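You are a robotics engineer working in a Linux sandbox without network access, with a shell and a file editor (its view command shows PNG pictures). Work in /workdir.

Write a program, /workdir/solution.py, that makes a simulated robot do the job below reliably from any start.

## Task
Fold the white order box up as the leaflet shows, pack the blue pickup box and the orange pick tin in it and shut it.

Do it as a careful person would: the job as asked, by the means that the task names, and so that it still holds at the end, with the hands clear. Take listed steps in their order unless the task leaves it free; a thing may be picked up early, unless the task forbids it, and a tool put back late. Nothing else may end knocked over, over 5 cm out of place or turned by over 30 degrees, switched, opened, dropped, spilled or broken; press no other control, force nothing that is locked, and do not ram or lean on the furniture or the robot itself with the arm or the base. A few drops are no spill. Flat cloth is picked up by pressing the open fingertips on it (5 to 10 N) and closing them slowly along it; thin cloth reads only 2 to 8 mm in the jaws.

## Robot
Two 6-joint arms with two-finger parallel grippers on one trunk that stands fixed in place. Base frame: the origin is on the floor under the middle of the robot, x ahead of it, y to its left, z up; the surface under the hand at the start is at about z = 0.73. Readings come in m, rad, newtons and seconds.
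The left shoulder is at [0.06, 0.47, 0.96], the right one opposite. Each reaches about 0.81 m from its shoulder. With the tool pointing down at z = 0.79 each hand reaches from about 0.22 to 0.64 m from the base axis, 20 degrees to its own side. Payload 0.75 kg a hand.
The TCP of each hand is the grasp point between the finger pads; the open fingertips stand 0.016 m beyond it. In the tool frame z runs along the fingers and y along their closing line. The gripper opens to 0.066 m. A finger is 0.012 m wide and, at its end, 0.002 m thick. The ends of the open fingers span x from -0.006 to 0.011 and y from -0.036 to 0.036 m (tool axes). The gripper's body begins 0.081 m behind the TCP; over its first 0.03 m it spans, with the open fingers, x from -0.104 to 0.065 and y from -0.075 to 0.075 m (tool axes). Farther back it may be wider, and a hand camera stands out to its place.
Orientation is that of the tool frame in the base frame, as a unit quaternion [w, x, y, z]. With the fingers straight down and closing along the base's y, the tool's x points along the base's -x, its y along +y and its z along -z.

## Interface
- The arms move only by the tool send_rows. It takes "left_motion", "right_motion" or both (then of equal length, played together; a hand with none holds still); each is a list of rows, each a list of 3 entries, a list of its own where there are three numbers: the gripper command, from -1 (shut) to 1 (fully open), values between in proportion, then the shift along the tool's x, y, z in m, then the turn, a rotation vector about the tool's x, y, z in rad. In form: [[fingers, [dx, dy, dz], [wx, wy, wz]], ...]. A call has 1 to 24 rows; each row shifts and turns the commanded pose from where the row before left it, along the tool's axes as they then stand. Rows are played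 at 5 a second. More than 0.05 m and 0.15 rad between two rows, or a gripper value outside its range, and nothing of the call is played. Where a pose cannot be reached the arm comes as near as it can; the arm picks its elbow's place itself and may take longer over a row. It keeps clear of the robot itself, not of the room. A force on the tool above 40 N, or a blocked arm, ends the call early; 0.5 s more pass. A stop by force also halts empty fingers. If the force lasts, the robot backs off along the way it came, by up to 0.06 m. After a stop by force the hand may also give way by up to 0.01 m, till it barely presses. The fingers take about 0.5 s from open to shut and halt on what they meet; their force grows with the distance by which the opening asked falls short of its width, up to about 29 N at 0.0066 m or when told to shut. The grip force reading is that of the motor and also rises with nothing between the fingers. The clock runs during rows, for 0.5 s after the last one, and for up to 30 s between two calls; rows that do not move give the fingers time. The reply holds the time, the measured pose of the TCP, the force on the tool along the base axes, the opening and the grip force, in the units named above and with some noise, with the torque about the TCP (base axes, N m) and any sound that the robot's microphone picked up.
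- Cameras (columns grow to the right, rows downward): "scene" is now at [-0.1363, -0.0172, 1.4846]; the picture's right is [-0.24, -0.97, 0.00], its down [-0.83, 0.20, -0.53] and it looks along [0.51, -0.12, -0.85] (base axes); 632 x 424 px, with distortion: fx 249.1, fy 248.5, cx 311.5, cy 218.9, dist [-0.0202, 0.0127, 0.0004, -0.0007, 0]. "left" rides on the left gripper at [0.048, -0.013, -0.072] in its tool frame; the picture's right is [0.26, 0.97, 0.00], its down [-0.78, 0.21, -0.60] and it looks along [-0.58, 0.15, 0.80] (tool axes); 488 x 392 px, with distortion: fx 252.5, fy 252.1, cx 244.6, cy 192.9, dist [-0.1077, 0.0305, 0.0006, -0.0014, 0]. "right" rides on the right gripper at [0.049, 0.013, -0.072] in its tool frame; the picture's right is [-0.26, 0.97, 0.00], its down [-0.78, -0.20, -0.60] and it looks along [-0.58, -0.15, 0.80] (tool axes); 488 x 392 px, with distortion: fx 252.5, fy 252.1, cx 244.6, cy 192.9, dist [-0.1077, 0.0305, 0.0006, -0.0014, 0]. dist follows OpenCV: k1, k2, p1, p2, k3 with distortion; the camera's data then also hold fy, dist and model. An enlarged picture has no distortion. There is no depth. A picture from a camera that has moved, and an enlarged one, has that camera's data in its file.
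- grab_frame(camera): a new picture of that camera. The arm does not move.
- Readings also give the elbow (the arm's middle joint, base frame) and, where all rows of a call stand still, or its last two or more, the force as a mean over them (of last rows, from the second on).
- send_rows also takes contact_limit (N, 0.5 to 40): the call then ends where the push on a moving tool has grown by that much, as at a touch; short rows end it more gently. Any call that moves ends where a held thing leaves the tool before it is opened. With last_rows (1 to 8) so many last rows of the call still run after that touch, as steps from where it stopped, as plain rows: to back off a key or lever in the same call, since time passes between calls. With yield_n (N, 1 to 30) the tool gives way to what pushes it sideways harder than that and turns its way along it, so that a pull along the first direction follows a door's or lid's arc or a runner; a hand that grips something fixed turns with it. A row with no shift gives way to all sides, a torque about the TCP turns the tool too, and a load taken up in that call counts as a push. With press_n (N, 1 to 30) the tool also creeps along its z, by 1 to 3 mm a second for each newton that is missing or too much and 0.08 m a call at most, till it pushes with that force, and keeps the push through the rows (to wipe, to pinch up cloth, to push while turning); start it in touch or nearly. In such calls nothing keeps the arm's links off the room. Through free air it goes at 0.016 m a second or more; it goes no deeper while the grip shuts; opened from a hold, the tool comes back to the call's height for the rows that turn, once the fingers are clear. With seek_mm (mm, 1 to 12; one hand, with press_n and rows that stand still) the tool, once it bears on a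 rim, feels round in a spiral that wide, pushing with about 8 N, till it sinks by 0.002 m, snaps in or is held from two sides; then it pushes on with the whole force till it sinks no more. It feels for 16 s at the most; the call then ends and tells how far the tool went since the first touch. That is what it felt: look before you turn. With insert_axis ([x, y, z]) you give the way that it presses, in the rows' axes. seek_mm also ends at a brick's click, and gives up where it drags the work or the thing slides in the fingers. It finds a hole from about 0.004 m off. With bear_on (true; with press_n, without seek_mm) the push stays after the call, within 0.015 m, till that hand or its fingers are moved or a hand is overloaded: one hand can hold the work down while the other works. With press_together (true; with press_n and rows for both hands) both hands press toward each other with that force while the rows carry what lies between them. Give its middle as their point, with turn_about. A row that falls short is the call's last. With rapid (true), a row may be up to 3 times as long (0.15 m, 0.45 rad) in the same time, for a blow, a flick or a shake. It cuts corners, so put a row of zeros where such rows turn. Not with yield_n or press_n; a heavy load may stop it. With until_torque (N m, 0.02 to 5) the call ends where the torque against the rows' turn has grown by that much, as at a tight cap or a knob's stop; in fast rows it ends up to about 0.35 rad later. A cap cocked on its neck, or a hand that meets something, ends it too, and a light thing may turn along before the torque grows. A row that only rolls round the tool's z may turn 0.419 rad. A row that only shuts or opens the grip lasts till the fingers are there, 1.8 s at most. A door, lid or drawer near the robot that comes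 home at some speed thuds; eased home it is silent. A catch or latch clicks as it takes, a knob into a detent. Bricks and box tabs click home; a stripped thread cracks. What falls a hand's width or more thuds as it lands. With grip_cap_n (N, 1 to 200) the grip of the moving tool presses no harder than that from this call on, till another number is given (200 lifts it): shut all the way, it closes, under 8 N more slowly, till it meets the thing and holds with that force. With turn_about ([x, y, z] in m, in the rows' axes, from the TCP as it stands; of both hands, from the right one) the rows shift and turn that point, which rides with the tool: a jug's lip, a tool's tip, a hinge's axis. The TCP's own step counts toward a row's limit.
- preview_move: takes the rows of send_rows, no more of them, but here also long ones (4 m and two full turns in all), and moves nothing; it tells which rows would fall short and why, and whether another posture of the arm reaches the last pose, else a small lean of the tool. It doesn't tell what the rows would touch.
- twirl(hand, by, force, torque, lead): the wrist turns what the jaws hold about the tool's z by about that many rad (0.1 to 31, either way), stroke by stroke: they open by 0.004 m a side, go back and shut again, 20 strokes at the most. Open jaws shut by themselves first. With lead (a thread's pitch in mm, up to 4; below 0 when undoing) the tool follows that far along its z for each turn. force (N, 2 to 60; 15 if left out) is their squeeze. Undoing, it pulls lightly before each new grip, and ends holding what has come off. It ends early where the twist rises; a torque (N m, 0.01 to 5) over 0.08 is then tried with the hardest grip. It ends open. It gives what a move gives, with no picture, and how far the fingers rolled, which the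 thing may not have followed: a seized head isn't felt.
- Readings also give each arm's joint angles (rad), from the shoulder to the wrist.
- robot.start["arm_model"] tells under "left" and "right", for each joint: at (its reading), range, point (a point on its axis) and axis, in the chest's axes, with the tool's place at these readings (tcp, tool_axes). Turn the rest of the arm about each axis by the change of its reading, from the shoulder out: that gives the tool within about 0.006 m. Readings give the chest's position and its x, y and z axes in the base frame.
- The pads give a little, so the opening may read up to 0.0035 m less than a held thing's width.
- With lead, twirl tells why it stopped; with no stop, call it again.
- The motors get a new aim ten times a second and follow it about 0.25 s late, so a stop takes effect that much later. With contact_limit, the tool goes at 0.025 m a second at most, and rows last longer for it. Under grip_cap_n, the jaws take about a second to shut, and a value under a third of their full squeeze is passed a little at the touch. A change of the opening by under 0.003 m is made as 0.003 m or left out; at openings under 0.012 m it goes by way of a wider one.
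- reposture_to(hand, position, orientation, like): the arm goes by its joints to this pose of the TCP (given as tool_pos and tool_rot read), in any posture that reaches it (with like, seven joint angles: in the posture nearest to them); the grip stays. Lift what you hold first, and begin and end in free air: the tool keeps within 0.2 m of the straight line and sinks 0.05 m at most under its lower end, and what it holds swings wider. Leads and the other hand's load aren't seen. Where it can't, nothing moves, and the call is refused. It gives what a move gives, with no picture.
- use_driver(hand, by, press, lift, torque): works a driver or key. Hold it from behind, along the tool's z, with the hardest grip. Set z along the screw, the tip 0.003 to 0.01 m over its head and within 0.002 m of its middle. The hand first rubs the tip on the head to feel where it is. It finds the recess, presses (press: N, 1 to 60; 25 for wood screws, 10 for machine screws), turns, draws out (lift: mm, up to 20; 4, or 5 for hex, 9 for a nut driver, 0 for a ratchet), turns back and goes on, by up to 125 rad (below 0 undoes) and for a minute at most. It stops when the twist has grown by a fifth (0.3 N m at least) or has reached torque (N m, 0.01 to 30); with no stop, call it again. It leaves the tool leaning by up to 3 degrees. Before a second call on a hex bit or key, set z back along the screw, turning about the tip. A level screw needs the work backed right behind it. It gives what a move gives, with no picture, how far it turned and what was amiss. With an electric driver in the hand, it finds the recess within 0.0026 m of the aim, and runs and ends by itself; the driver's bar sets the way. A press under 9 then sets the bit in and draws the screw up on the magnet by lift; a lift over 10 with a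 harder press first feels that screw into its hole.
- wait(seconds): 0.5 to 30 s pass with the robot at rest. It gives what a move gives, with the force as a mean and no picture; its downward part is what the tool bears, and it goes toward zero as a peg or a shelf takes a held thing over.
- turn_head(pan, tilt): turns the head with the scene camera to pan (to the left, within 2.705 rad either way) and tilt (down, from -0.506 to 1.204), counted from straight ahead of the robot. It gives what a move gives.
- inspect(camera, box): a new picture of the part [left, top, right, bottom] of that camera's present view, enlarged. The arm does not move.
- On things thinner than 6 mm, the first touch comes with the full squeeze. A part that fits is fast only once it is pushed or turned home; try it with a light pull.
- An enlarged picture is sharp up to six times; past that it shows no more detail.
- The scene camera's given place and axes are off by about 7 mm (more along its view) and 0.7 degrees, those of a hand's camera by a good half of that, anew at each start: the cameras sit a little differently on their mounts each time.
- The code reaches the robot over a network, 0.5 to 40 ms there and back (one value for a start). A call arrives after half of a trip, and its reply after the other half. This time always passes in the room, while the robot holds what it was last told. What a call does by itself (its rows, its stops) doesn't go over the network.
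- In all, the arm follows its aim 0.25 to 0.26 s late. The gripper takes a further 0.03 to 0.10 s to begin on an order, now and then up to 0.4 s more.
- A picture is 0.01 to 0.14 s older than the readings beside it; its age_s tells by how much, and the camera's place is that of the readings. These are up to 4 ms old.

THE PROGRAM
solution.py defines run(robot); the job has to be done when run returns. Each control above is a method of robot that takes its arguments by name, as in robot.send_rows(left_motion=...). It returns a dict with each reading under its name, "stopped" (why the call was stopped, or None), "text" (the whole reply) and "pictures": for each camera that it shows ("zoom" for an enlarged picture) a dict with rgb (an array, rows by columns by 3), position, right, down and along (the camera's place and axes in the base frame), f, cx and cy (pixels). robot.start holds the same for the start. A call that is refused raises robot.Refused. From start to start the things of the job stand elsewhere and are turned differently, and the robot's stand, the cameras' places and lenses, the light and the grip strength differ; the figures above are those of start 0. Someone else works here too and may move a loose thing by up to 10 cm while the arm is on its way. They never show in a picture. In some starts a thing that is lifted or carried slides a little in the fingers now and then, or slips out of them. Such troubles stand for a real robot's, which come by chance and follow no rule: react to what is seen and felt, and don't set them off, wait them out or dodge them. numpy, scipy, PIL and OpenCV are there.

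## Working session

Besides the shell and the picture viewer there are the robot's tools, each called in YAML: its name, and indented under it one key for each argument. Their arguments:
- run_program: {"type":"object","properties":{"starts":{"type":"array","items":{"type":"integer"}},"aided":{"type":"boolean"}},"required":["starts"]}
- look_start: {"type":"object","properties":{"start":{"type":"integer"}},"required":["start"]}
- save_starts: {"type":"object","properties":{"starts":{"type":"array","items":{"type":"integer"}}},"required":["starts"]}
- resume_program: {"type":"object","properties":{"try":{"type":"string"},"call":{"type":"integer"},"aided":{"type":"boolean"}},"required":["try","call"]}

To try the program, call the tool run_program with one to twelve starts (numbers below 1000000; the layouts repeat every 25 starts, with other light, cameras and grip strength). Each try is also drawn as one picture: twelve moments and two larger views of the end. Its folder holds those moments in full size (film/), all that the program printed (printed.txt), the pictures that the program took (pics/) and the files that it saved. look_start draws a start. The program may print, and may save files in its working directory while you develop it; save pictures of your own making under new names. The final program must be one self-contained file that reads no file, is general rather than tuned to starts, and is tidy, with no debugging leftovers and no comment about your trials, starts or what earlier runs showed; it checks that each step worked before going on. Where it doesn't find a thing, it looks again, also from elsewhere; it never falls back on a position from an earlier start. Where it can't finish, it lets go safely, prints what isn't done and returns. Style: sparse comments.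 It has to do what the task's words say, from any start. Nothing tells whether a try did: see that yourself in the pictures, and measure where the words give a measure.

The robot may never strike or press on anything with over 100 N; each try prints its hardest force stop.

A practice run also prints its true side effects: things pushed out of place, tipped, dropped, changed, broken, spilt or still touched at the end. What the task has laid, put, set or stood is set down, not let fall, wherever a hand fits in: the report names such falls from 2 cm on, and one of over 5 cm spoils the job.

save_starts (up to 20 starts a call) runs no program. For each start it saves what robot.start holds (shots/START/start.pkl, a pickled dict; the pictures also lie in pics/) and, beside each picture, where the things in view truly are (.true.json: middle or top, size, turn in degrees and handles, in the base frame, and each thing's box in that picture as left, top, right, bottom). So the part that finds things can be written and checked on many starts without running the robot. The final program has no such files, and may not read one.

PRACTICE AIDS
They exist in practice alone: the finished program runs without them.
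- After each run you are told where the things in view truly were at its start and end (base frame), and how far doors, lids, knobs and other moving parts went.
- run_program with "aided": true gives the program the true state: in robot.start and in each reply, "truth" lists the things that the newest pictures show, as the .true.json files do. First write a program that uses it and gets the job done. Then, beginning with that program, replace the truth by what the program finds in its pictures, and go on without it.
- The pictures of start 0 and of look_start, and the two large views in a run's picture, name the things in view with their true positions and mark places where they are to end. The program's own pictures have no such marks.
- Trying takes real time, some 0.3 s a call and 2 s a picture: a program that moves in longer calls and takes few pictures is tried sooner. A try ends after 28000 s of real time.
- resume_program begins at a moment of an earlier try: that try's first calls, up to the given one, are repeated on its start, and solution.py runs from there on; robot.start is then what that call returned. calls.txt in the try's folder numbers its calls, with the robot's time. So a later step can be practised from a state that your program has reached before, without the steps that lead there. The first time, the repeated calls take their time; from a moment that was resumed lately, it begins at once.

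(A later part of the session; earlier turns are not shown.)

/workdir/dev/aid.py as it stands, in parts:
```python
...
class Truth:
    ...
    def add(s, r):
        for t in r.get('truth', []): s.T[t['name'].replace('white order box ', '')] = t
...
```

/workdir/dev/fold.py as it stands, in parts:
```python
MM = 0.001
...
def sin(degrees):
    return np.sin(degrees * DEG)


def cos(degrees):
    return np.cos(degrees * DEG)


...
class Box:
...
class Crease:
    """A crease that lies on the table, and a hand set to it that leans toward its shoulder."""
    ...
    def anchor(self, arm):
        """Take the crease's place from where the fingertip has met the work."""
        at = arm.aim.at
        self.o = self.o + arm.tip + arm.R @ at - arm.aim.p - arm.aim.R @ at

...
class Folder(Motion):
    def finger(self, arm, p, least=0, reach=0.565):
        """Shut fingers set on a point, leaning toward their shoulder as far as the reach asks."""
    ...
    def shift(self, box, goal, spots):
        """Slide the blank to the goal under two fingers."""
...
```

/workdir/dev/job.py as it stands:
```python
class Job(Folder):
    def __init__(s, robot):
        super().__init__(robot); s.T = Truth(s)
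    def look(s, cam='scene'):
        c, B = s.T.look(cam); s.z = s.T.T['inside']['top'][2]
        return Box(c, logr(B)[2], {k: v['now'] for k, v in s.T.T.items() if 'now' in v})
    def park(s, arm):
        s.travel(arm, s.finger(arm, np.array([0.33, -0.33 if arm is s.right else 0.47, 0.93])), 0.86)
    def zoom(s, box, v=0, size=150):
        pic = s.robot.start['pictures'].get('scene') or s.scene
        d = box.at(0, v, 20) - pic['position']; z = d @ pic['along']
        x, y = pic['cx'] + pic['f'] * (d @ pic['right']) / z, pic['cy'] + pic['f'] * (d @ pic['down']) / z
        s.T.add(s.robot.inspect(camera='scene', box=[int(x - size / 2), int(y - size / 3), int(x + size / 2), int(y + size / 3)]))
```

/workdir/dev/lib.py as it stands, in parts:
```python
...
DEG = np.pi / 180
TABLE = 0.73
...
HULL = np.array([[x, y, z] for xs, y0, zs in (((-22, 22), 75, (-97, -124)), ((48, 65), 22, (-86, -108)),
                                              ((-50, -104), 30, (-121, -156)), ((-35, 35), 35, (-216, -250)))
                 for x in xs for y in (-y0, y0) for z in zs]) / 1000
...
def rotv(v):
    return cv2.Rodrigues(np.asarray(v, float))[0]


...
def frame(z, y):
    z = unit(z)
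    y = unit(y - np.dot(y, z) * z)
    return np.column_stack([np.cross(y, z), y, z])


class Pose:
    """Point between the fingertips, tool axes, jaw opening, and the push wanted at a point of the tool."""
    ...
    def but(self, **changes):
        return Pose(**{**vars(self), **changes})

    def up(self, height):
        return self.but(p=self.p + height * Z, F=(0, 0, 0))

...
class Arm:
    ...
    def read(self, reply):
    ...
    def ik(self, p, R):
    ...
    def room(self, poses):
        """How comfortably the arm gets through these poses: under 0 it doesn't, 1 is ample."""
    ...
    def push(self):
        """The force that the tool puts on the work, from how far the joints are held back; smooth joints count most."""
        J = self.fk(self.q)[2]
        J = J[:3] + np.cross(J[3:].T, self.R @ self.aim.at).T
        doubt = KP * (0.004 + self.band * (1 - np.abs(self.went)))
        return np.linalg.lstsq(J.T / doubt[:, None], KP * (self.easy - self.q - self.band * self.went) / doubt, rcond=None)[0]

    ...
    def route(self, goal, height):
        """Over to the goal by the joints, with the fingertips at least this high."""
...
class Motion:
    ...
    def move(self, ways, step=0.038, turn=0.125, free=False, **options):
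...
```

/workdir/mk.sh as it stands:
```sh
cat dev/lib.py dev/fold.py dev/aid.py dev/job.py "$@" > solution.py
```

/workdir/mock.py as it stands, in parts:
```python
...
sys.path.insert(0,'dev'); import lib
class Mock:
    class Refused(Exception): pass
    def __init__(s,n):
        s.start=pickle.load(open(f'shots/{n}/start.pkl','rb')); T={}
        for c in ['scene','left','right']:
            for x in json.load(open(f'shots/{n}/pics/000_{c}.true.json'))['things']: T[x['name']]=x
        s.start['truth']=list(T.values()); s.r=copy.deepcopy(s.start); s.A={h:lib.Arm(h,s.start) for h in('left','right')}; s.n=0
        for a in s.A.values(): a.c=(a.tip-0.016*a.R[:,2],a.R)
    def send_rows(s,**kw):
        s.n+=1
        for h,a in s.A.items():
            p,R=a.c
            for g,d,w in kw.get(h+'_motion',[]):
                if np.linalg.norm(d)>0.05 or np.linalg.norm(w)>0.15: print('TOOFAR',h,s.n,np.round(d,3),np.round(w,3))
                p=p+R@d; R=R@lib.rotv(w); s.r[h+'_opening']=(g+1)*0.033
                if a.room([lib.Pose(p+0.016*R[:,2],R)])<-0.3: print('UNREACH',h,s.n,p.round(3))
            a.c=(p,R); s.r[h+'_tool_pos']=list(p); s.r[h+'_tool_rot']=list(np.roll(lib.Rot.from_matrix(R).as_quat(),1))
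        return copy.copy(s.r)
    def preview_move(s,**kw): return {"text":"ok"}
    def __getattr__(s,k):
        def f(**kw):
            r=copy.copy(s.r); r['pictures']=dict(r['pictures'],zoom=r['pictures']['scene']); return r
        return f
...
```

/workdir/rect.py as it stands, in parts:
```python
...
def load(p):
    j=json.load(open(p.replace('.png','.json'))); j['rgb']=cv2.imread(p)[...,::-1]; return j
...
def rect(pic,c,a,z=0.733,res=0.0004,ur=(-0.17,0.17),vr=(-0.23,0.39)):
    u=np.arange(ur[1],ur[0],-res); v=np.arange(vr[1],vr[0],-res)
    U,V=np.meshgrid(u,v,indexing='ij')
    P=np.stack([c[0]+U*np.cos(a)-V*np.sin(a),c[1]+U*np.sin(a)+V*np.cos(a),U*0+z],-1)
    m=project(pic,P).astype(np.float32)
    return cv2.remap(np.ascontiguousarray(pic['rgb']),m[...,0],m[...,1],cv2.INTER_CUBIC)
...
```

View /workdir/start0/pics/000_scene.png

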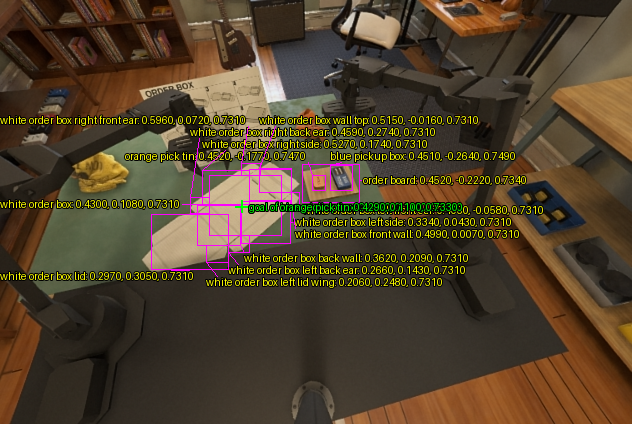

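```bash
cd /workdir; ls v runs | head -150; cat dev/fold_old.py; cat mont.py; python - <<'E'
import json
d=json.load(open('shots/10/pics/000_scene.true.json'))
for t in d['things']: print(t)
E
```

```text
runs:
003_start10
004_start10
005_start10
006_start10
007_start14
008_start14
009_start14
010_start10
011_start10
012_start10
013_start20
014_start20
014_start7
015_start20
016_start10
017_start10
018_start10
019_start10
020_start10
021_start10
022_start10
023_start10
024_start10
025_start10
026_start10
026_start3
026_start7
027_start10
028_start10
029_start10
030_start10
031_start10
032_start10

v:
a.png
all.png
b.png
l0.png
m.png
s0.png
MM = 0.001
# name: middle of the crease, way out from it, width, how far along the crease a hand may work (mm, box frame)
FLAPS = {'left side': ((-91.5, 0), (-1, 0), 50.3, 60), 'right side': ((91.5, 0), (1, 0), 50.3, 60),
         'left lid wing': ((-87.3, 250), (-1, 0), 41.2, 30), 'right lid wing': ((87.3, 250), (1, 0), 41.2, 30),
         'lid flap': ((0, 328), (0, 1), 42, 30), 'inner wall': ((0, -155.2), (0, -1), 46.8, 20)}


class Box:
    def __init__(self, c, yaw, angles=None):
        self.c, self.yaw, self.B = np.array([c[0], c[1], TABLE]), yaw, rotv(Z * yaw)
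        self.angles = dict(angles or {})

    def at(self, u, v, z=0.0):
        return self.c + self.B @ np.array([u, v, z]) * MM


class Crease:
    """A crease that lies on the table, and one way of setting a hand to it."""

    def __init__(self, box, name, along=0, flip=1, lean=0):
        (u, v), out, self.width, span = FLAPS[name]
        self.n = box.B @ np.array([*out, 0.0])
        self.a = np.cross(Z, self.n)
        self.o = box.at(u, v) + self.a * along * span * MM
        self.flip, self.cost = flip, abs(lean) / 30 + 0.15 * abs(along)
        self.R = frame(rotv(self.n * lean * DEG) @ -Z, flip * self.n)
        self.corner = 5 * abs(np.sin(lean * DEG))

    def turn(self, angle):
        return rotv(-self.a * angle * DEG)

    def pinch(self, inside, tilt, w, press=0.0, z=3.0):
        """The inner fingertip this far inside the crease; a tilt lifts the outer one."""
        Q = self.turn(tilt)
        tip = self.o + (Z * (z + self.corner) - self.n * inside) * MM
        return Pose(tip + Q @ self.n * w / 2, Q @ self.R, w, -press * Z, -self.flip * Y * w / 2)

    def face(self, angle, r, tilt=None, w=0.003, press=0.0):
        """The outer fingertip on the flap's outer face, this far from the crease."""
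        Q = self.turn(angle - 90 if tilt is None else tilt)
        tip = self.o + (1.5 * Z + self.turn(angle) @ (r * self.n - 1.5 * Z)) * MM
        return Pose(tip - Q @ self.n * w / 2, Q @ self.R, w, -press * Z, self.flip * Y * w / 2)


class Folder(Motion):
    def choose(self, arm, options, poses):
        def merit(option):
            way = poses(option)
            room = arm.room(way)
            swing = np.abs(arm.ik(way[0].p, way[0].R)[0] - arm.qa).max()
            return (room if room > 0 else room - 10) - option.cost - 0.05 * swing
        best = max(options, key=merit)
        if arm.room(poses(best)) < 0:
            raise Failed('out of reach %.2f' % arm.room(poses(best)))
        return best

    def crease(self, arm, box, name, poses):
        return self.choose(arm, [Crease(box, name, along, flip, lean) for along in (-1, -0.5, 0, 0.5, 1)
                                 for flip in (-1, 1) for lean in (-20, -10, 0, 10, 20)], poses)

    def finger(self, arm, p, reach=0.565):
        """Shut fingers set on a point, leaning toward their shoulder as far as the reach asks."""
        out = unit((p - arm.shoulder) * [1, 1, 0])
        for lean in np.arange(0, 60, 2) * DEG:
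            z = out * np.sin(lean) - Z * np.cos(lean)
            if np.linalg.norm(p - HAND * z - arm.shoulder) < reach:
                break
        return Pose(p + Z * 0.005 * np.sin(lean), frame(z, np.cross(Z, out)), 0.0)

    def shift(self, box, goal, spots):
        """Slide the blank to the goal under two fingers."""
        stages = [Box(box.c + (goal.c - box.c) * t, box.yaw + (goal.yaw - box.yaw) * t) for t in np.linspace(0, 1, 4)]
        ways = {}
        for arm, choice in zip(self.arms, spots):
            tracks = [[self.finger(arm, b.at(u, v, 3)) for b in stages] for u, v in choice]
            ways[arm] = max(tracks, key=lambda way: min(arm.room(way), 0.3))
        self.move({arm: arm.route(way[0].up(0.015), TABLE + 0.1) for arm, way in ways.items()}, free=True)
        self.move({arm: [way[0]] + [p.but(F=-9 * Z) for p in way + way[-1:] * 2] + [way[-1], way[-1].up(0.015)]
                   for arm, way in ways.items()}, step=0.012)
        self.move({arm: [way[-1].up(0.08)] for arm, way in ways.items()})

    def lift(self, arm, box, name):
        """One finger pins the panel beside the crease while the other takes the flap's edge up."""
        angle, width = box.angles[name], FLAPS[name][2]
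        inside = min(JAWS / MM - 5 - width * np.cos(angle * DEG) - 2 * np.sin(angle * DEG), 30)
        c = self.crease(arm, box, name, lambda c: [c.pinch(inside, t, w) for t, w in ((-5, JAWS), (20, 0.05), (45, JAWS), (45, 0.02))])
        tilt = -4.5 if angle < 8 else -1
        self.travel(arm, c.pinch(inside, tilt, JAWS, z=16))
        self.go(arm, c.pinch(inside, tilt, JAWS), step=0.005)
        for _ in range(6):
            pose = c.pinch(inside, tilt, JAWS, 18)
            self.go(arm, *[pose.but(at=0 * Y) if angle < 8 else pose] * 2)
            share = arm.torque @ c.a / (18 * JAWS / 2)
            print(' tilt', tilt, 'share', round(share, 2))
            if angle >= 8 or -0.4 < share < 0.5:
                break
            tilt -= 1.5 * np.sign(share)
        self.go(arm, *[arm.aim.but(w=0.03)] * 5, grip_cap_n=13)
        self.T.say(arm, 'close', name)
        inside = (c.o - arm.tip) @ c.n / MM + arm.opening / 2 / MM
        for goal in (15, 30, 45):
            w = max(arm.opening, 0.012)
            self.go(arm, *[c.pinch(inside, t, w, 18).but(w=w - 0.012) for t in np.linspace(tilt, goal, 5)[1:]])
            self.T.say(arm, goal, name)
            tilt = goal
        self.go(arm, *[c.pinch(inside, tilt, w, 12) for w in np.linspace(arm.opening, JAWS, 5)[1:]],
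                c.pinch(inside, tilt, JAWS), c.pinch(inside, tilt, JAWS, z=15), c.pinch(inside, 20, JAWS, z=70))

    def flatten(self, arm, box, name, top):
        """Take the standing flap by its faces, turn it in and press it down to the top angle."""
        angle, r = box.angles[name], FLAPS[name][2] - 17
        begin = max(angle, 78)
        def down(c):
            return [c.face(min(a, top), r, t, w * MM, n) for a, t, w, n in
                    ((143, 45, 10, 5), (150, 30, 17, 7), (160, 15, 24, 8), (180, 3, 32, 8))]
        c = self.crease(arm, box, name, lambda c: [c.face(a, r) for a in (begin, 110, 140)] + down(c))
        over = c.face(angle, r, begin - 90).but(w=0.05)
        self.go(arm, *arm.route(over.back(0.04), TABLE + 0.085), over, over, free=True)
        self.go(arm, *[over.but(w=0)] * 4, grip_cap_n=200)
        self.T.say(arm, 'grip', name)
        self.go(arm, *[c.face(a, r, press=2).but(w=0) for a in np.linspace(begin, 140, 10)])
        self.T.say(arm, 'turned', name)
        way = down(c)
        self.go(arm, *way, way[-1], way[-1], turn=0.08)
        self.T.say(arm, 'down', name)
        self.go(arm, *[c.face(a, r, 3, 0.036, 4 * (a > 120)) for a in np.linspace(top, 75, 7)], c.face(75, r, 3, 0.036).up(0.05))
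import sys,glob,cv2,numpy as np
d=sorted(glob.glob('runs/*'))[-1] if sys.argv[1]=='last' else glob.glob('runs/%s*'%sys.argv[1])[0]
pat=sys.argv[2] if len(sys.argv)>2 else 'zoom'
f=sorted(x for x in glob.glob(d+'/pics/*.png') if any(p in x.split('/')[-1] for p in pat.split(',')) and '000_' not in x)
if len(sys.argv)>3: f=eval('f['+sys.argv[3]+']')
W=int(sys.argv[4]) if len(sys.argv)>4 else 520
ims=[]
for x in f:
    im=cv2.imread(x); im=cv2.resize(im,(W,int(W*0.7)),interpolation=cv2.INTER_AREA); im=(255*(im/255.)**0.8).astype(np.uint8)
    cv2.putText(im,x.split('/')[-1][:-4],(4,16),0,0.5,(0,255,255),1); ims.append(im)
n=min(len(ims),1600//W if len(ims)!=4 else 2)
while len(ims)%n: ims.append(ims[0]*0)
cv2.imwrite('v/m.png',np.vstack([np.hstack(ims[i:i+n]) for i in range(0,len(ims),n)])); print(d,len(f))
{'name': 'white order box', 'centre': [0.447, 0.113, 0.731], 'size': [0.183, 0.193, 0.003], 'yaw': 2.0, 'tilt': 0, 'foot_top_z': [0.73, 0.733], 'box': [275, 162, 332, 205]}
{'name': 'blue pickup box', 'centre': [0.499, -0.257, 0.749], 'size': [0.1, 0.052, 0.021], 'yaw': -179.0, 'tilt': 0, 'foot_top_z': [0.739, 0.76], 'box': [396, 166, 414, 192]}
{'name': 'white order box inside', 'top': [0.447, 0.115, 0.733], 'size': [0.156, 0.156], 'yaw': 2.0}
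{'name': 'orange pick tin', 'centre': [0.501, -0.17, 0.747], 'size': [0.059, 0.041, 0.017], 'yaw': 173.0, 'tilt': 0, 'foot_top_z': [0.739, 0.756], 'box': [374, 169, 388, 185]}
{'name': 'white order box left side', 'centre': [0.33, 0.109, 0.731], 'moves': 'turns', 'axis': [-0.04, 1.0, 0.0], 'pivot': [0.356, 0.11, 0.731], 'now': 0.0, 'shut_open': [90.0, 0.0], 'box': [273, 200, 327, 216]}
{'name': 'white order box inner wall', 'centre': [0.453, -0.065, 0.731], 'handles': [[0.454, -0.081, 0.731]], 'moves': 'turns', 'axis': [-1.0, -0.04, 0.0], 'pivot': [0.453, -0.04, 0.731], 'now': 0.0, 'shut_open': [90.0, 0.0], 'box': [344, 167, 359, 206]}
{'name': 'order board', 'centre': [0.5, -0.215, 0.734], 'size': [0.15, 0.19, 0.009], 'yaw': 178.0, 'tilt': 0, 'foot_top_z': [0.73, 0.739], 'box': [366, 162, 419, 201]}
{'name': 'white order box wall top', 'centre': [0.452, -0.037, 0.731], 'moves': 'turns', 'axis': [-1.0, -0.04, 0.0], 'pivot': [0.452, -0.033, 0.731], 'now': -0.0, 'shut_open': [90.0, 0.0], 'box': [343, 167, 346, 206]}
{'name': 'white order box left front ear', 'centre': [0.335, -0.013, 0.731], 'handles': [[0.346, -0.036, 0.731]], 'moves': 'turns', 'axis': [-1.0, -0.04, 0.0], 'pivot': [0.333, 0.016, 0.731], 'now': -0.0, 'shut_open': [90.0, 0.0], 'box': [327, 205, 344, 217]}
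{'name': 'white order box left back ear', 'centre': [0.326, 0.23, 0.731], 'handles': [[0.336, 0.252, 0.731]], 'moves': 'turns', 'axis': [1.0, 0.04, 0.0], 'pivot': [0.327, 0.202, 0.731], 'now': 0.0, 'shut_open': [90.0, 0.0], 'box': [258, 200, 275, 211]}
{'name': 'white order box front wall', 'centre': [0.451, -0.009, 0.731], 'moves': 'turns', 'axis': [-1.0, -0.04, 0.0], 'pivot': [0.451, 0.017, 0.731], 'now': -0.0, 'shut_open': [90.0, 0.0], 'box': [328, 165, 344, 206]}
{'name': 'white order box back wall', 'centre': [0.443, 0.235, 0.731], 'moves': 'turns', 'axis': [1.0, 0.04, 0.0], 'pivot': [0.444, 0.21, 0.731], 'now': -0.0, 'shut_open': [90.0, 0.0], 'box': [260, 161, 282, 200]}
{'name': 'white order box right front ear', 'centre': [0.568, -0.005, 0.731], 'handles': [[0.564, -0.028, 0.731]], 'moves': 'turns', 'axis': [-1.0, -0.04, 0.0], 'pivot': [0.568, 0.024, 0.731], 'now': -0.0, 'shut_open': [90.0, 0.0], 'box': [331, 157, 346, 166]}
{'name': 'white order box left lid wing', 'centre': [0.332, 0.351, 0.731], 'handles': [[0.317, 0.362, 0.731]], 'moves': 'turns', 'axis': [-0.04, 1.0, 0.0], 'pivot': [0.352, 0.348, 0.731], 'now': 0.0, 'shut_open': [90.0, 0.0], 'box': [213, 194, 259, 206]}
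{'name': 'white order box right side', 'centre': [0.564, 0.117, 0.731], 'moves': 'turns', 'axis': [0.04, -1.0, 0.0], 'pivot': [0.538, 0.116, 0.731], 'now': 0.0, 'shut_open': [90.0, 0.0], 'box': [283, 153, 332, 165]}
{'name': 'white order box lid', 'centre': [0.438, 0.351, 0.731], 'moves': 'turns', 'axis': [1.0, 0.04, 0.0], 'pivot': [0.442, 0.26, 0.731], 'now': 0.0, 'shut_open': [90.0, 0.0], 'box': [212, 159, 270, 198]}
```

```bash
cd /workdir; ls runs/003_start10/pics runs/004_start10/pics runs/005_start10/pics | head -60; cat top.py rect.py
```

```text
runs/003_start10/pics:
000_left.json
000_left.png
000_right.json
000_right.png
000_scene.json
000_scene.png
003_scene.json
003_scene.png
004_zoom.json
004_zoom.png

runs/004_start10/pics:
000_left.json
000_left.png
000_right.json
000_right.png
000_scene.json
000_scene.png
002_left.json
002_left.png
003_zoom.json
003_zoom.png
004_zoom.json
004_zoom.png
008_scene.json
008_scene.png
009_zoom.json
009_zoom.png
010_zoom.json
010_zoom.png
011_zoom.json
011_zoom.png
012_zoom.json
012_zoom.png
014_scene.json
014_scene.png
015_zoom.json
015_zoom.png

runs/005_start10/pics:
000_left.json
000_left.png
000_right.json
000_right.png
000_scene.json
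000_scene.png
030_left.json
030_left.png
import sys,cv2,numpy as np,json
from rect import load,project
ims=[]
for n in eval(sys.argv[1]):
    pic=load(f'shots/{n}/pics/000_scene.png'); res=0.004
    x=np.arange(0.9,0.1,-res); y=np.arange(0.8,-0.55,-res); X,Y=np.meshgrid(x,y,indexing='ij')
    m=project(pic,np.stack([X,Y,X*0+0.73],-1)).astype(np.float32)
    im=cv2.remap(np.ascontiguousarray(pic['rgb'][...,::-1]),m[...,0],m[...,1],cv2.INTER_LINEAR); im=(255*(im/255.)**0.7).astype(np.uint8)
    px=lambda a,b:(int((0.8-b)/res),int((0.9-a)/res))
    cv2.rectangle(im,px(0.542,0.47),px(0.258,-0.105),(0,0,255),1)
    cv2.putText(im,str(n),(3,14),0,0.5,(0,255,255),1); ims.append(im)
while len(ims)%5: ims.append(ims[0]*0)
cv2.imwrite('v/m.png',np.vstack([np.hstack(ims[i:i+5]) for i in range(0,len(ims),5)]))
import json,cv2,numpy as np,sys
def load(p):
    j=json.load(open(p.replace('.png','.json'))); j['rgb']=cv2.imread(p)[...,::-1]; return j
def project(pic,P):
    d=np.asarray(P,float)-np.array(pic['position'])
    z=d@np.array(pic['along']); x=d@np.array(pic['right'])/z; y=d@np.array(pic['down'])/z
    if 'dist' in pic:
        k1,k2,p1,p2,k3=pic['dist']; r2=x*x+y*y; g=1+k1*r2+k2*r2*r2+k3*r2**3
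        x,y=x*g+2*p1*x*y+p2*(r2+2*x*x), y*g+p1*(r2+2*y*y)+2*p2*x*y
    return np.stack([pic['f']*x+pic['cx'],pic.get('fy',pic['f'])*y+pic['cy']],-1)
def rect(pic,c,a,z=0.733,res=0.0004,ur=(-0.17,0.17),vr=(-0.23,0.39)):
    u=np.arange(ur[1],ur[0],-res); v=np.arange(vr[1],vr[0],-res)
    U,V=np.meshgrid(u,v,indexing='ij')
    P=np.stack([c[0]+U*np.cos(a)-V*np.sin(a),c[1]+U*np.sin(a)+V*np.cos(a),U*0+z],-1)
    m=project(pic,P).astype(np.float32)
    return cv2.remap(np.ascontiguousarray(pic['rgb']),m[...,0],m[...,1],cv2.INTER_CUBIC)
if __name__=='__main__':
    cv2.imwrite('v/a.png',rect(load('runs/004_start10/pics/015_zoom.png'),(0.447,0.115),np.radians(2.1))[...,::-1])
```

```bash
cd /workdir; python - <<'E'
import cv2,numpy as np
from rect import *
a=rect(load('runs/004_start10/pics/015_zoom.png'),(0.447,0.115),np.radians(2.1),res=0.0007)[...,::-1]
b=cv2.imread('runs/004_start10/pics/003_zoom.png'); c=cv2.imread('runs/004_start10/pics/004_zoom.png')
print(a.shape,b.shape,c.shape)
W=a.shape[1]
b=cv2.resize(b,(W,int(b.shape[0]*W/b.shape[1])))
cv2.imwrite('v/a.png',np.vstack([a,b]))
E
```

```text
(486, 886, 3) (392, 488, 3) (392, 488, 3)
```

View /workdir/v/a.png

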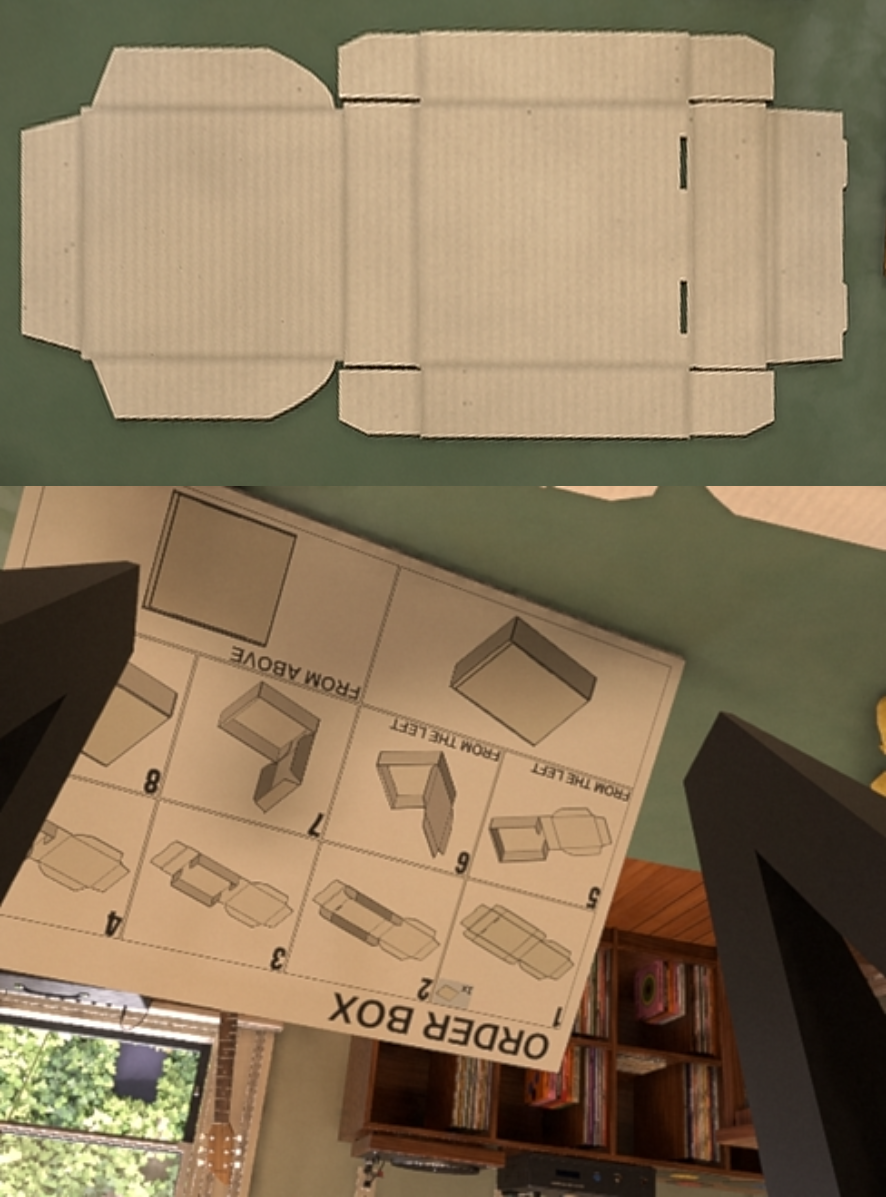

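```bash
cd /workdir
cat > dev/g4.py <<'E'
def corner(c, out, z, w, push=(0, 0), tilt=6, lean=25, yaw=0):
    across = cos(tilt) * c.n - sin(tilt) * Z
    back = cos(lean) * (cos(tilt) * Z + sin(tilt) * c.n) + sin(lean) * c.a
    R = rotv(np.cross(c.n, c.a) * yaw * DEG) @ frame(-back, c.flip * across)
    at = c.flip * Y * w / 2 - X * 0.005 * np.sign(R[2, 0])
    return Pose(c.o + (c.n * out + Z * z) * MM - R @ at, R, w, push[0] * c.n + push[1] * Z, at)
def side(j, name, arm, other, u, V):
    box = j.look()
    c = Crease(box, name, arm, 40)
    pic = j.robot.grab_frame(camera=arm.name)['pictures'][arm.name]
    W, w = 50.3, 0.064
    d = arm.tip + arm.R @ (c.flip * Y) * w / 2 - pic['position']; z = d @ pic['along']
    x, y = pic['cx'] + pic['f'] * (d @ pic['right']) / z, pic['cy'] + pic['f'] * (d @ pic['down']) / z
    def say(tag):
        b = j.look(); F = arm.push(); d = (arm.tip + arm.R @ arm.aim.at - c.o) / MM
        j.robot.inspect(camera=arm.name, box=[int(x - 45), int(y - 35), int(x + 45), int(y + 30)])
        print(V, tag, f"{b.angles[name]} at {d @ c.n:.1f} {d[2]:.1f} F{np.round([F @ c.n, F @ c.a, F[2]], 1)}", b.c[:2], j.z, round(b.yaw / DEG))
    hold = j.finger(other, box.at(u, 20 * other.side, 3), 22)
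    def both(way, **k): return j.move({arm: way, other: [hold.but(F=-18 * Z - 0.6 * p.F * [1, 1, 0]) for p in way]}, **k)
    o = (7, 28, 0) if V == 1 else (7, 22, -9)
    P = lambda out, z, push=(0, 0), o=o: corner(c, out, z, w, push, *o)
    A = lambda t, drop, N, o: P(W * cos(t), W * sin(t) - drop, (-N, 1), o)
    j.move({arm: arm.route(P(W + 8, 30), TABLE + 0.09), other: other.route(hold.up(0.03), TABLE + 0.09)}, free=True)
    j.move({arm: [P(W + 8, 12)], other: [hold.up(0.012)]}, free=True, step=0.008)
    j.move({arm: [P(W + 8, 0), P(W + 8, 0, (0, -5))], other: [hold, hold.but(F=-18 * Z)]}, step=0.005)
    both([P(W + 4, 0, (-3, -4)), P(W, 0, (-6, -4)), P(W, 0, (-10, -4))])
    c.anchor(arm)
    both([P(W, 0, (-11, -13))] * 2); say('in')
    if V == 1:
        both([A(5, 0, 10, (9, 30, 0)), A(9, 0, 10, (16, 35, 0)), A(13, 0, 10, (23, 40, 0)), A(17, 0, 10, (28, 42, 0))]); say('17')
    else:
        both([A(6, 0, 10, (7, 24, -9)), A(10, 1, 10, (7, 31, -9)), A(12, 2, 10, (7, 38, -9)), A(13, 3, 10, (7, 45, -9))]); say('roll')
        both([A(15, 3, 10, (14, 45, -6)), A(17, 3, 10, (21, 45, -3)), A(19, 3, 10, (28, 45, 0))]); say('tilt')
    both([A(t, 1, 8, (28, 42, 0)) for t in (24, 32, 40)]); say('40')
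    j.move({arm: [arm.aim.but(F=0 * Z), arm.aim.back(0.07)], other: [hold.but(F=-18 * Z)] * 2})
    j.move({arm: [arm.aim.up(0.05)], other: [hold, hold.up(0.1)]})
    print('rest', j.look().angles[name])
def run(robot):
    j = Job(robot); box = j.look()
    V = 1 if abs(box.c[0] - 0.447) < 0.003 else 2
    j.shift(box, Box((0.385, 0.10), 12 * DEG), ([(0, 230), (30, 170), (40, 120)], [(0, -170), (-40, -170), (0, -125)]))
    side(j, 'right side', j.left, j.right, -45, V)
    side(j, 'left side', j.right, j.left, 30, V)
E
sh mk.sh dev/g4.py; for n in 10 3; do python mock.py $n | grep -E "UNR|TOO|Err|Fail"; done; python - <<'E'
import json
for n in range(25):
    d=json.load(open(f'/workdir/shots/{n}/pics/000_scene.true.json'))
    T={t['name']:t for t in d['things']}
    b=T['white order box']; print(n,b['centre'][:2],b['yaw'],T['order board']['centre'][:2],T['order board']['yaw'],end=' | ')
E
```

```text
UNREACH right 18 [0.429 0.033 0.804]
UNREACH right 18 [0.422 0.034 0.807]
UNREACH right 19 [0.418 0.039 0.812]
UNREACH right 19 [0.427 0.037 0.82 ]
UNREACH right 19 [0.432 0.036 0.826]
UNREACH right 20 [0.413 0.041 0.812]
UNREACH right 20 [0.401 0.046 0.803]
UNREACH right 20 [0.39  0.051 0.801]
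UNREACH right 6 [ 0.283 -0.003  0.722]
UNREACH right 6 [ 0.281 -0.008  0.715]
UNREACH right 12 [ 0.28  -0.008  0.715]
UNREACH right 12 [ 0.28  -0.008  0.715]
UNREACH right 12 [ 0.28  -0.008  0.715]
UNREACH right 12 [ 0.28  -0.008  0.715]
UNREACH right 14 [0.218 0.001 0.78 ]
UNREACH right 14 [0.218 0.001 0.78 ]
UNREACH right 14 [0.218 0.001 0.78 ]
UNREACH right 14 [0.218 0.001 0.78 ]
UNREACH right 14 [0.218 0.001 0.78 ]
UNREACH right 14 [0.218 0.001 0.78 ]
UNREACH right 14 [0.218 0.001 0.78 ]
UNREACH right 14 [0.218 0.001 0.78 ]
UNREACH right 14 [0.218 0.001 0.78 ]
UNREACH right 14 [0.218 0.001 0.78 ]
UNREACH right 15 [ 0.22  -0.     0.774]
UNREACH right 15 [0.221 0.    0.768]
UNREACH right 15 [0.221 0.001 0.763]
UNREACH right 16 [0.219 0.    0.758]
UNREACH right 16 [0.219 0.001 0.755]
UNREACH right 16 [0.219 0.002 0.752]
UNREACH right 16 [ 0.218 -0.003  0.746]
UNREACH right 16 [ 0.217 -0.006  0.742]
UNREACH right 16 [ 0.217 -0.006  0.742]
UNREACH right 16 [ 0.217 -0.006  0.742]
UNREACH right 16 [ 0.217 -0.006  0.742]
UNREACH right 17 [ 0.236 -0.004  0.75 ]
UNREACH right 17 [ 0.249 -0.008  0.748]
UNREACH right 17 [ 0.262 -0.011  0.753]
UNREACH right 18 [ 0.273 -0.019  0.746]
UNREACH right 18 [ 0.284 -0.026  0.742]
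UNREACH right 19 [ 0.301 -0.017  0.777]
UNREACH right 19 [ 0.299 -0.026  0.765]
UNREACH right 20 [ 0.296 -0.02   0.777]
UNREACH right 20 [ 0.296 -0.019  0.78 ]
UNREACH right 20 [ 0.295 -0.018  0.782]
UNREACH right 20 [ 0.294 -0.017  0.785]
UNREACH right 20 [ 0.293 -0.017  0.786]
UNREACH right 20 [ 0.292 -0.018  0.786]
UNREACH right 21 [ 0.289 -0.01   0.797]
UNREACH right 21 [ 0.296 -0.012  0.804]
UNREACH right 21 [ 0.3   -0.013  0.81 ]
UNREACH right 22 [ 0.285 -0.011  0.802]
UNREACH right 22 [ 0.276 -0.012  0.795]
UNREACH right 22 [ 0.267 -0.01   0.791]
UNREACH right 22 [ 0.254 -0.031  0.821]
0 [0.43, 0.108] 34.0 [0.452, -0.222] 179.0 | 1 [0.33, 0.038] 33.0 [0.498, -0.299] 46.0 | 2 [0.447, 0.052] -11.0 [0.463, -0.293] 2.0 | 3 [0.342, 0.038] -3.0 [0.346, -0.311] -45.0 | Traceback (most recent call last):
  File "<stdin>", line 5, in <module>
KeyError: 'order board'
```

```bash
cd /workdir; python - <<'E'
s=open('mock.py').read()
s=s.replace("if a.room([lib.Pose(p+0.016*R[:,2],R)])<-0.3: print('UNREACH',h,s.n,p.round(3))",
"""P=lib.Pose(p+0.016*R[:,2],R)
                if a.room([P])<-0.5 and (h,s.n) not in SEEN:
                    SEEN.add((h,s.n)); q,re=a.ik(P.p,P.R); hull=P.p+lib.HULL@P.R.T
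                    print('UNREACH',h,s.n,p.round(3),'reach %.3f plate %.3f'%(re,np.maximum(hull[:,0]-0.2,hull[:,2]-0.84).min()),q.round(1))""")
s=s.replace("class Mock:","SEEN=set()\nclass Mock:")
open('mock.py','w').write(s)
s=open('dev/g4.py').read()
i=s.index("    j.shift(box, Box((0.385")
s=s[:i]+"""    spots = ([(0, 230), (30, 170), (40, 120)], [(0, -170), (-40, -170), (0, -125)])
    j.shift(box, Box((0.45, 0.08), 10 * DEG), spots)
    side(j, 'left side', j.right, j.left, 20, V)
    j.shift(j.look(), Box((0.385, 0.10), 12 * DEG), spots)
    side(j, 'right side', j.left, j.right, -35, V)
"""
s=s.replace("V = 1 if abs(box.c[0] - 0.447) < 0.003 else 2","V = 1 if box.c[1] > 0.09 else 2")
open('dev/g4.py','w').write(s)
E
sh mk.sh dev/g4.py; for n in 10 2; do python mock.py $n | grep -E "UNR|TOO|Err|Fail"; done
```

```text
UNREACH right 9 [ 0.417 -0.011  0.782] reach 0.449 plate 0.087 [ 0.9  0.7  1.7  0.8  0.  -1.1]
UNREACH left 18 [0.534 0.099 0.781] reach 0.606 plate 0.277 [-0.5  1.3  0.2 -0.4  1.6  1.4]
UNREACH left 19 [0.536 0.101 0.775] reach 0.606 plate 0.279 [-0.5  1.4  0.2 -0.4  1.6  1.4]
UNREACH left 20 [0.534 0.1   0.759] reach 0.606 plate 0.277 [-0.5  1.4  0.2 -0.4  1.6  1.4]
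UNREACH left 21 [0.52  0.099 0.737] reach 0.606 plate 0.268 [-0.5  1.4  0.3 -0.4  1.6  1.4]
UNREACH left 22 [0.495 0.085 0.718] reach 0.605 plate 0.248 [-0.6  1.4  0.3 -0.4  1.6  1.4]
UNREACH left 24 [0.483 0.081 0.745] reach 0.595 plate 0.256 [-0.5  1.3  0.6 -0.9  1.5  1.3]
UNREACH left 25 [0.484 0.079 0.755] reach 0.603 plate 0.260 [-0.5  1.4  0.4 -0.8  1.6  1.2]
UNREACH left 26 [0.532 0.135 0.816] reach 0.605 plate 0.301 [-0.4  1.4  0.3 -0.8  1.8  1.1]
```

```bash
cd /workdir; python - <<'E'
s=open('dev/job.py').read()
s=s.replace("    def look(s, cam='scene'):\n","""    def shift(s, box, goal, spots):
        super().shift(box, goal, spots); s.goal = goal
    def look(s, cam='scene'):
        if type(s.robot).__name__ == 'Mock' and hasattr(s, 'goal'):
            s.z = 0; return Box(s.goal.c, s.goal.yaw, {k: v['now'] for k, v in s.T.T.items() if 'now' in v})
""")
open('dev/job.py','w').write(s)
s=open('dev/g4.py').read()
s=s.replace("    across = cos(tilt)","    lean -= 16 * (c.n[0] < 0)\n    across = cos(tilt)")
open('dev/g4.py','w').write(s)
E
sh mk.sh dev/g4.py; for n in 10 2; do python mock.py $n | grep -E "UNR|TOO|Err|Fail"; done
```

```text
(no output)
```

run_program:
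  starts: [10,2]
  aided: true

```text
start 10: the program ran to its end; ended at 53 s after 68 calls; force stops 0; side effects: none; picture: runs/033_start10/film.png
truly, at the start (base frame, m): white order box middle [0.447, 0.113, 0.731], turned 2.0 degrees; blue pickup box middle [0.499, -0.257, 0.749], turned -179.0 degrees; white order box inside top [0.447, 0.115, 0.733], turned 2.0 degrees; orange pick tin middle [0.501, -0.17, 0.747], turned 173.0 degrees; white order box left side middle [0.33, 0.109, 0.731], turned to 0.0 degrees (shut 90.0, open 0.0); white order box inner wall middle [0.453, -0.065, 0.731], turned to 0.0 degrees (shut 90.0, open 0.0); order board middle [0.5, -0.215, 0.734], turned 178.0 degrees; white order box wall top middle [0.452, -0.037, 0.731], turned to -0.0 degrees (shut 90.0, open 0.0); white order box left front ear middle [0.335, -0.013, 0.731], turned to -0.0 degrees (shut 90.0, open 0.0); white order box left back ear middle [0.326, 0.23, 0.731], turned to 0.0 degrees (shut 90.0, open 0.0); white order box front wall middle [0.451, -0.009, 0.731], turned to -0.0 degrees (shut 90.0, open 0.0); white order box back wall middle [0.443, 0.235, 0.731], turned to -0.0 degrees (shut 90.0, open 0.0); white order box right front ear middle [0.568, -0.005, 0.731], turned to -0.0 degrees (shut 90.0, open 0.0); white order box left lid wing middle [0.332, 0.351, 0.731], turned to 0.0 degrees (shut 90.0, open 0.0); white order box right side middle [0.564, 0.117, 0.731], turned to 0.0 degrees (shut 90.0, open 0.0); white order box lid middle [0.438, 0.351, 0.731], turned to 0.0 degrees (shut 90.0, open 0.0)
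truly, at the end (base frame, m): white order box middle [0.395, 0.095, 0.732], turned 12.0 degrees; blue pickup box middle [0.5, -0.26, 0.749], turned -178.0 degrees; white order box inside top [0.395, 0.097, 0.733], turned 12.0 degrees; orange pick tin middle [0.502, -0.173, 0.747], turned 174.0 degrees; white order box left side middle [0.282, 0.07, 0.732], turned to 0.5 degrees (shut 90.0, open 0.0); white order box front wall middle [0.422, -0.024, 0.732], turned to 0.0 degrees (shut 90.0, open 0.0); white order box right back ear middle [0.483, 0.239, 0.732], turned to 0.0 degrees (shut 90.0, open 0.0); white order box left front ear middle [0.308, -0.05, 0.732], turned to 0.0 degrees (shut 90.0, open 0.0); white order box wall top middle [0.428, -0.052, 0.732], turned to -0.0 degrees (shut 90.0, open 0.0); white order box right side middle [0.509, 0.12, 0.732], turned to 0.0 degrees (shut 90.0, open 0.0); white order box back wall middle [0.369, 0.214, 0.731], turned to -0.0 degrees (shut 90.0, open 0.0); white order box inner wall middle [0.434, -0.079, 0.732], turned to 0.0 degrees (shut 90.0, open 0.0); white order box left back ear middle [0.256, 0.188, 0.732], turned to 0.0 degrees (shut 90.0, open 0.0); white order box right front ear middle [0.536, 0.001, 0.732], turned to 0.1 degrees (shut 90.0, open 0.0); white order box right lid wing middle [0.447, 0.354, 0.732], turned to 0.0 degrees (shut 90.0, open 0.0); white order box lid middle [0.344, 0.328, 0.731], turned to 0.0 degrees (shut 90.0, open 0.0)
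truly, parts that move: white order box left side turns from 90 (shut) to 0 (open) degrees: 0 at the start, 0 to 0.5 on the way, 0.5 at the end; white order box inner wall turns from 90 (shut) to 0 (open) degrees: 0 at the start, 0 to 0 on the way, 0 at the end; white order box wall top turns from 90 (shut) to 0 (open) degrees: -0 at the start, -0 to -0 on the way, -0 at the end; white order box left front ear turns from 90 (shut) to 0 (open) degrees: -0 at the start, -0 to -0 on the way, 0 at the end; white order box left back ear turns from 90 (shut) to 0 (open) degrees: 0 at the start, 0 to 0 on the way, 0 at the end; white order box front wall turns from 90 (shut) to 0 (open) degrees: -0 at the start, -0 to 0.1 on the way, 0 at the end; white order box back wall turns from 90 (shut) to 0 (open) degrees: -0 at the start, -0 to -0 on the way, -0 at the end; white order box right front ear turns from 90 (shut) to 0 (open) degrees: -0 at the start, -0 to 0.1 on the way, 0.1 at the end
1 in -0.0 at 50.4 -0.1 F[-10.7  -0.7 -18.2] [0.447 0.09 ] 0.733 7
1 17 0.5 at 13.5 21.0 F[-1.2 -3.9 -0.2] [0.45  0.091] 0.733 9
1 40 0.5 at 15.7 34.8 F[-0.4  1.8  2.4] [0.45  0.091] 0.733 9
rest 0.5
1 in 0.0 at 49.5 -0.1 F[ -6.5  -5.8 -25. ] [0.398 0.096] 0.733 11
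1 17 11.8 at 43.0 8.4 F[-8.6 -1.5  1.4] [0.395 0.096] 0.733 12
1 40 0.0 at 11.1 25.9 F[0.1 1.2 1.2] [0.395 0.096] 0.733 13
rest 0.0

start 2: the program crashed; ended at 17 s after 16 calls; force stops 0; side effects: wj box is still touched; picture: runs/033_start2/film.png
truly, at the start (base frame, m): white order box middle [0.447, 0.052, 0.731], turned -11.0 degrees; blue pickup box middle [0.461, -0.251, 0.749], turned 5.0 degrees; white order box inside top [0.448, 0.054, 0.733], turned -11.0 degrees; orange pick tin middle [0.465, -0.338, 0.747], turned -3.0 degrees; order board middle [0.463, -0.293, 0.734], turned 2.0 degrees; white order box left side middle [0.333, 0.075, 0.731], turned to 0.0 degrees (shut 90.0, open 0.0); white order box left front ear middle [0.31, -0.045, 0.731], turned to -0.0 degrees (shut 90.0, open 0.0); white order box front wall middle [0.424, -0.067, 0.731], turned to -0.0 degrees (shut 90.0, open 0.0); white order box left back ear middle [0.356, 0.194, 0.731], turned to 0.0 degrees (shut 90.0, open 0.0); white order box inner wall middle [0.413, -0.122, 0.731], turned to 0.0 degrees (shut 90.0, open 0.0); white order box wall top middle [0.419, -0.095, 0.731], turned to -0.0 degrees (shut 90.0, open 0.0); white order box back wall middle [0.471, 0.172, 0.731], turned to -0.0 degrees (shut 90.0, open 0.0); white order box right front ear middle [0.538, -0.09, 0.731], turned to -0.0 degrees (shut 90.0, open 0.0); white order box right side middle [0.562, 0.03, 0.731], turned to 0.0 degrees (shut 90.0, open 0.0); white order box left lid wing middle [0.389, 0.31, 0.731], turned to 0.0 degrees (shut 90.0, open 0.0)
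truly, at the end (base frame, m): white order box middle [0.458, 0.086, 0.731], turned 4.0 degrees; blue pickup box middle [0.461, -0.251, 0.749], turned 5.0 degrees; white order box inside top [0.458, 0.087, 0.733], turned 4.0 degrees; orange pick tin middle [0.465, -0.338, 0.747], turned -3.0 degrees; white order box left side middle [0.342, 0.077, 0.732], turned to 0.0 degrees (shut 90.0, open 0.0); white order box left front ear middle [0.351, -0.045, 0.732], turned to 0.0 degrees (shut 90.0, open 0.0); white order box back wall middle [0.45, 0.207, 0.731], turned to 0.0 degrees (shut 90.0, open 0.0); white order box right side middle [0.575, 0.094, 0.732], turned to 0.0 degrees (shut 90.0, open 0.0); white order box right back ear middle [0.566, 0.215, 0.732], turned to 0.0 degrees (shut 90.0, open 0.0); white order box front wall middle [0.467, -0.036, 0.732], turned to 0.0 degrees (shut 90.0, open 0.0); white order box left back ear middle [0.334, 0.198, 0.732], turned to 0.0 degrees (shut 90.0, open 0.0); white order box wall top middle [0.469, -0.064, 0.732], turned to -0.1 degrees (shut 90.0, open 0.0); white order box right front ear middle [0.583, -0.029, 0.732], turned to 0.0 degrees (shut 90.0, open 0.0); white order box inner wall middle [0.471, -0.092, 0.732], turned to 0.0 degrees (shut 90.0, open 0.0); white order box lid middle [0.442, 0.323, 0.731], turned to -0.0 degrees (shut 90.0, open 0.0); white order box right lid wing middle [0.548, 0.334, 0.732], turned to 0.0 degrees (shut 90.0, open 0.0)
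truly, parts that move: white order box left side turns from 90 (shut) to 0 (open) degrees: 0 at the start, 0 to 0 on the way, 0 at the end; white order box left front ear turns from 90 (shut) to 0 (open) degrees: -0 at the start, -0 to -0 on the way, 0 at the end; white order box front wall turns from 90 (shut) to 0 (open) degrees: -0 at the start, -0 to -0 on the way, 0 at the end; white order box left back ear turns from 90 (shut) to 0 (open) degrees: 0 at the start, 0 to 0 on the way, 0 at the end; white order box inner wall turns from 90 (shut) to 0 (open) degrees: 0 at the start, 0 to 0 on the way, 0 at the end; white order box wall top turns from 90 (shut) to 0 (open) degrees: -0 at the start, -0.1 to -0 on the way, -0.1 at the end; white order box back wall turns from 90 (shut) to 0 (open) degrees: -0 at the start, -0 to -0 on the way, 0 at the end; white order box right front ear turns from 90 (shut) to 0 (open) degrees: -0 at the start, -0 to -0 on the way, 0 at the end
Traceback (most recent call last):
  File "solution.py", line 385, in run
    side(j, 'left side', j.right, j.left, 20, V)
    ~~~~^^^^^^^^^^^^^^^^^^^^^^^^^^^^^^^^^^^^^^^^
  File "solution.py", line 368, in side
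    both([P(W + 4, 0, (-3, -4)), P(W, 0, (-6, -4)), P(W, 0, (-10, -4))])
    ~~~~^^^^^^^^^^^^^^^^^^^^^^^^^^^^^^^^^^^^^^^^^^^^^^^^^^^^^^^^^^^^^^^^
  File "solution.py", line 361, in both
    def both(way, **k): return j.move({arm: way, other: [hold.but(F=-18 * Z - 0.6 * p.F * [1, 1, 0]) for p in way]}, **k)
                               ~~~~~~^^^^^^^^^^^^^^^^^^^^^^^^^^^^^^^^^^^^^^^^^^^^^^^^^^^^^^^^^^^^^^^^^^^^^^^^^^^^^^^^^^^^
  File "solution.py", line 189, in move
    raise Failed(text)
<run_path>.Failed: left hand would fall short: row 3 (row 3: the arm would meet the other arm; short by 0.007 m and 0.017 rad; another posture of the arm reaches the last pose)
right hand would fall short: row 3 (row 3: the arm would meet the other arm; short by 0.019 m and 0.035 rad; another posture of the arm reaches the last pose)
```

```bash
cd /workdir; python mont.py 033_start10 zoom 0:6 500
```

```text
runs/033_start10 6
```

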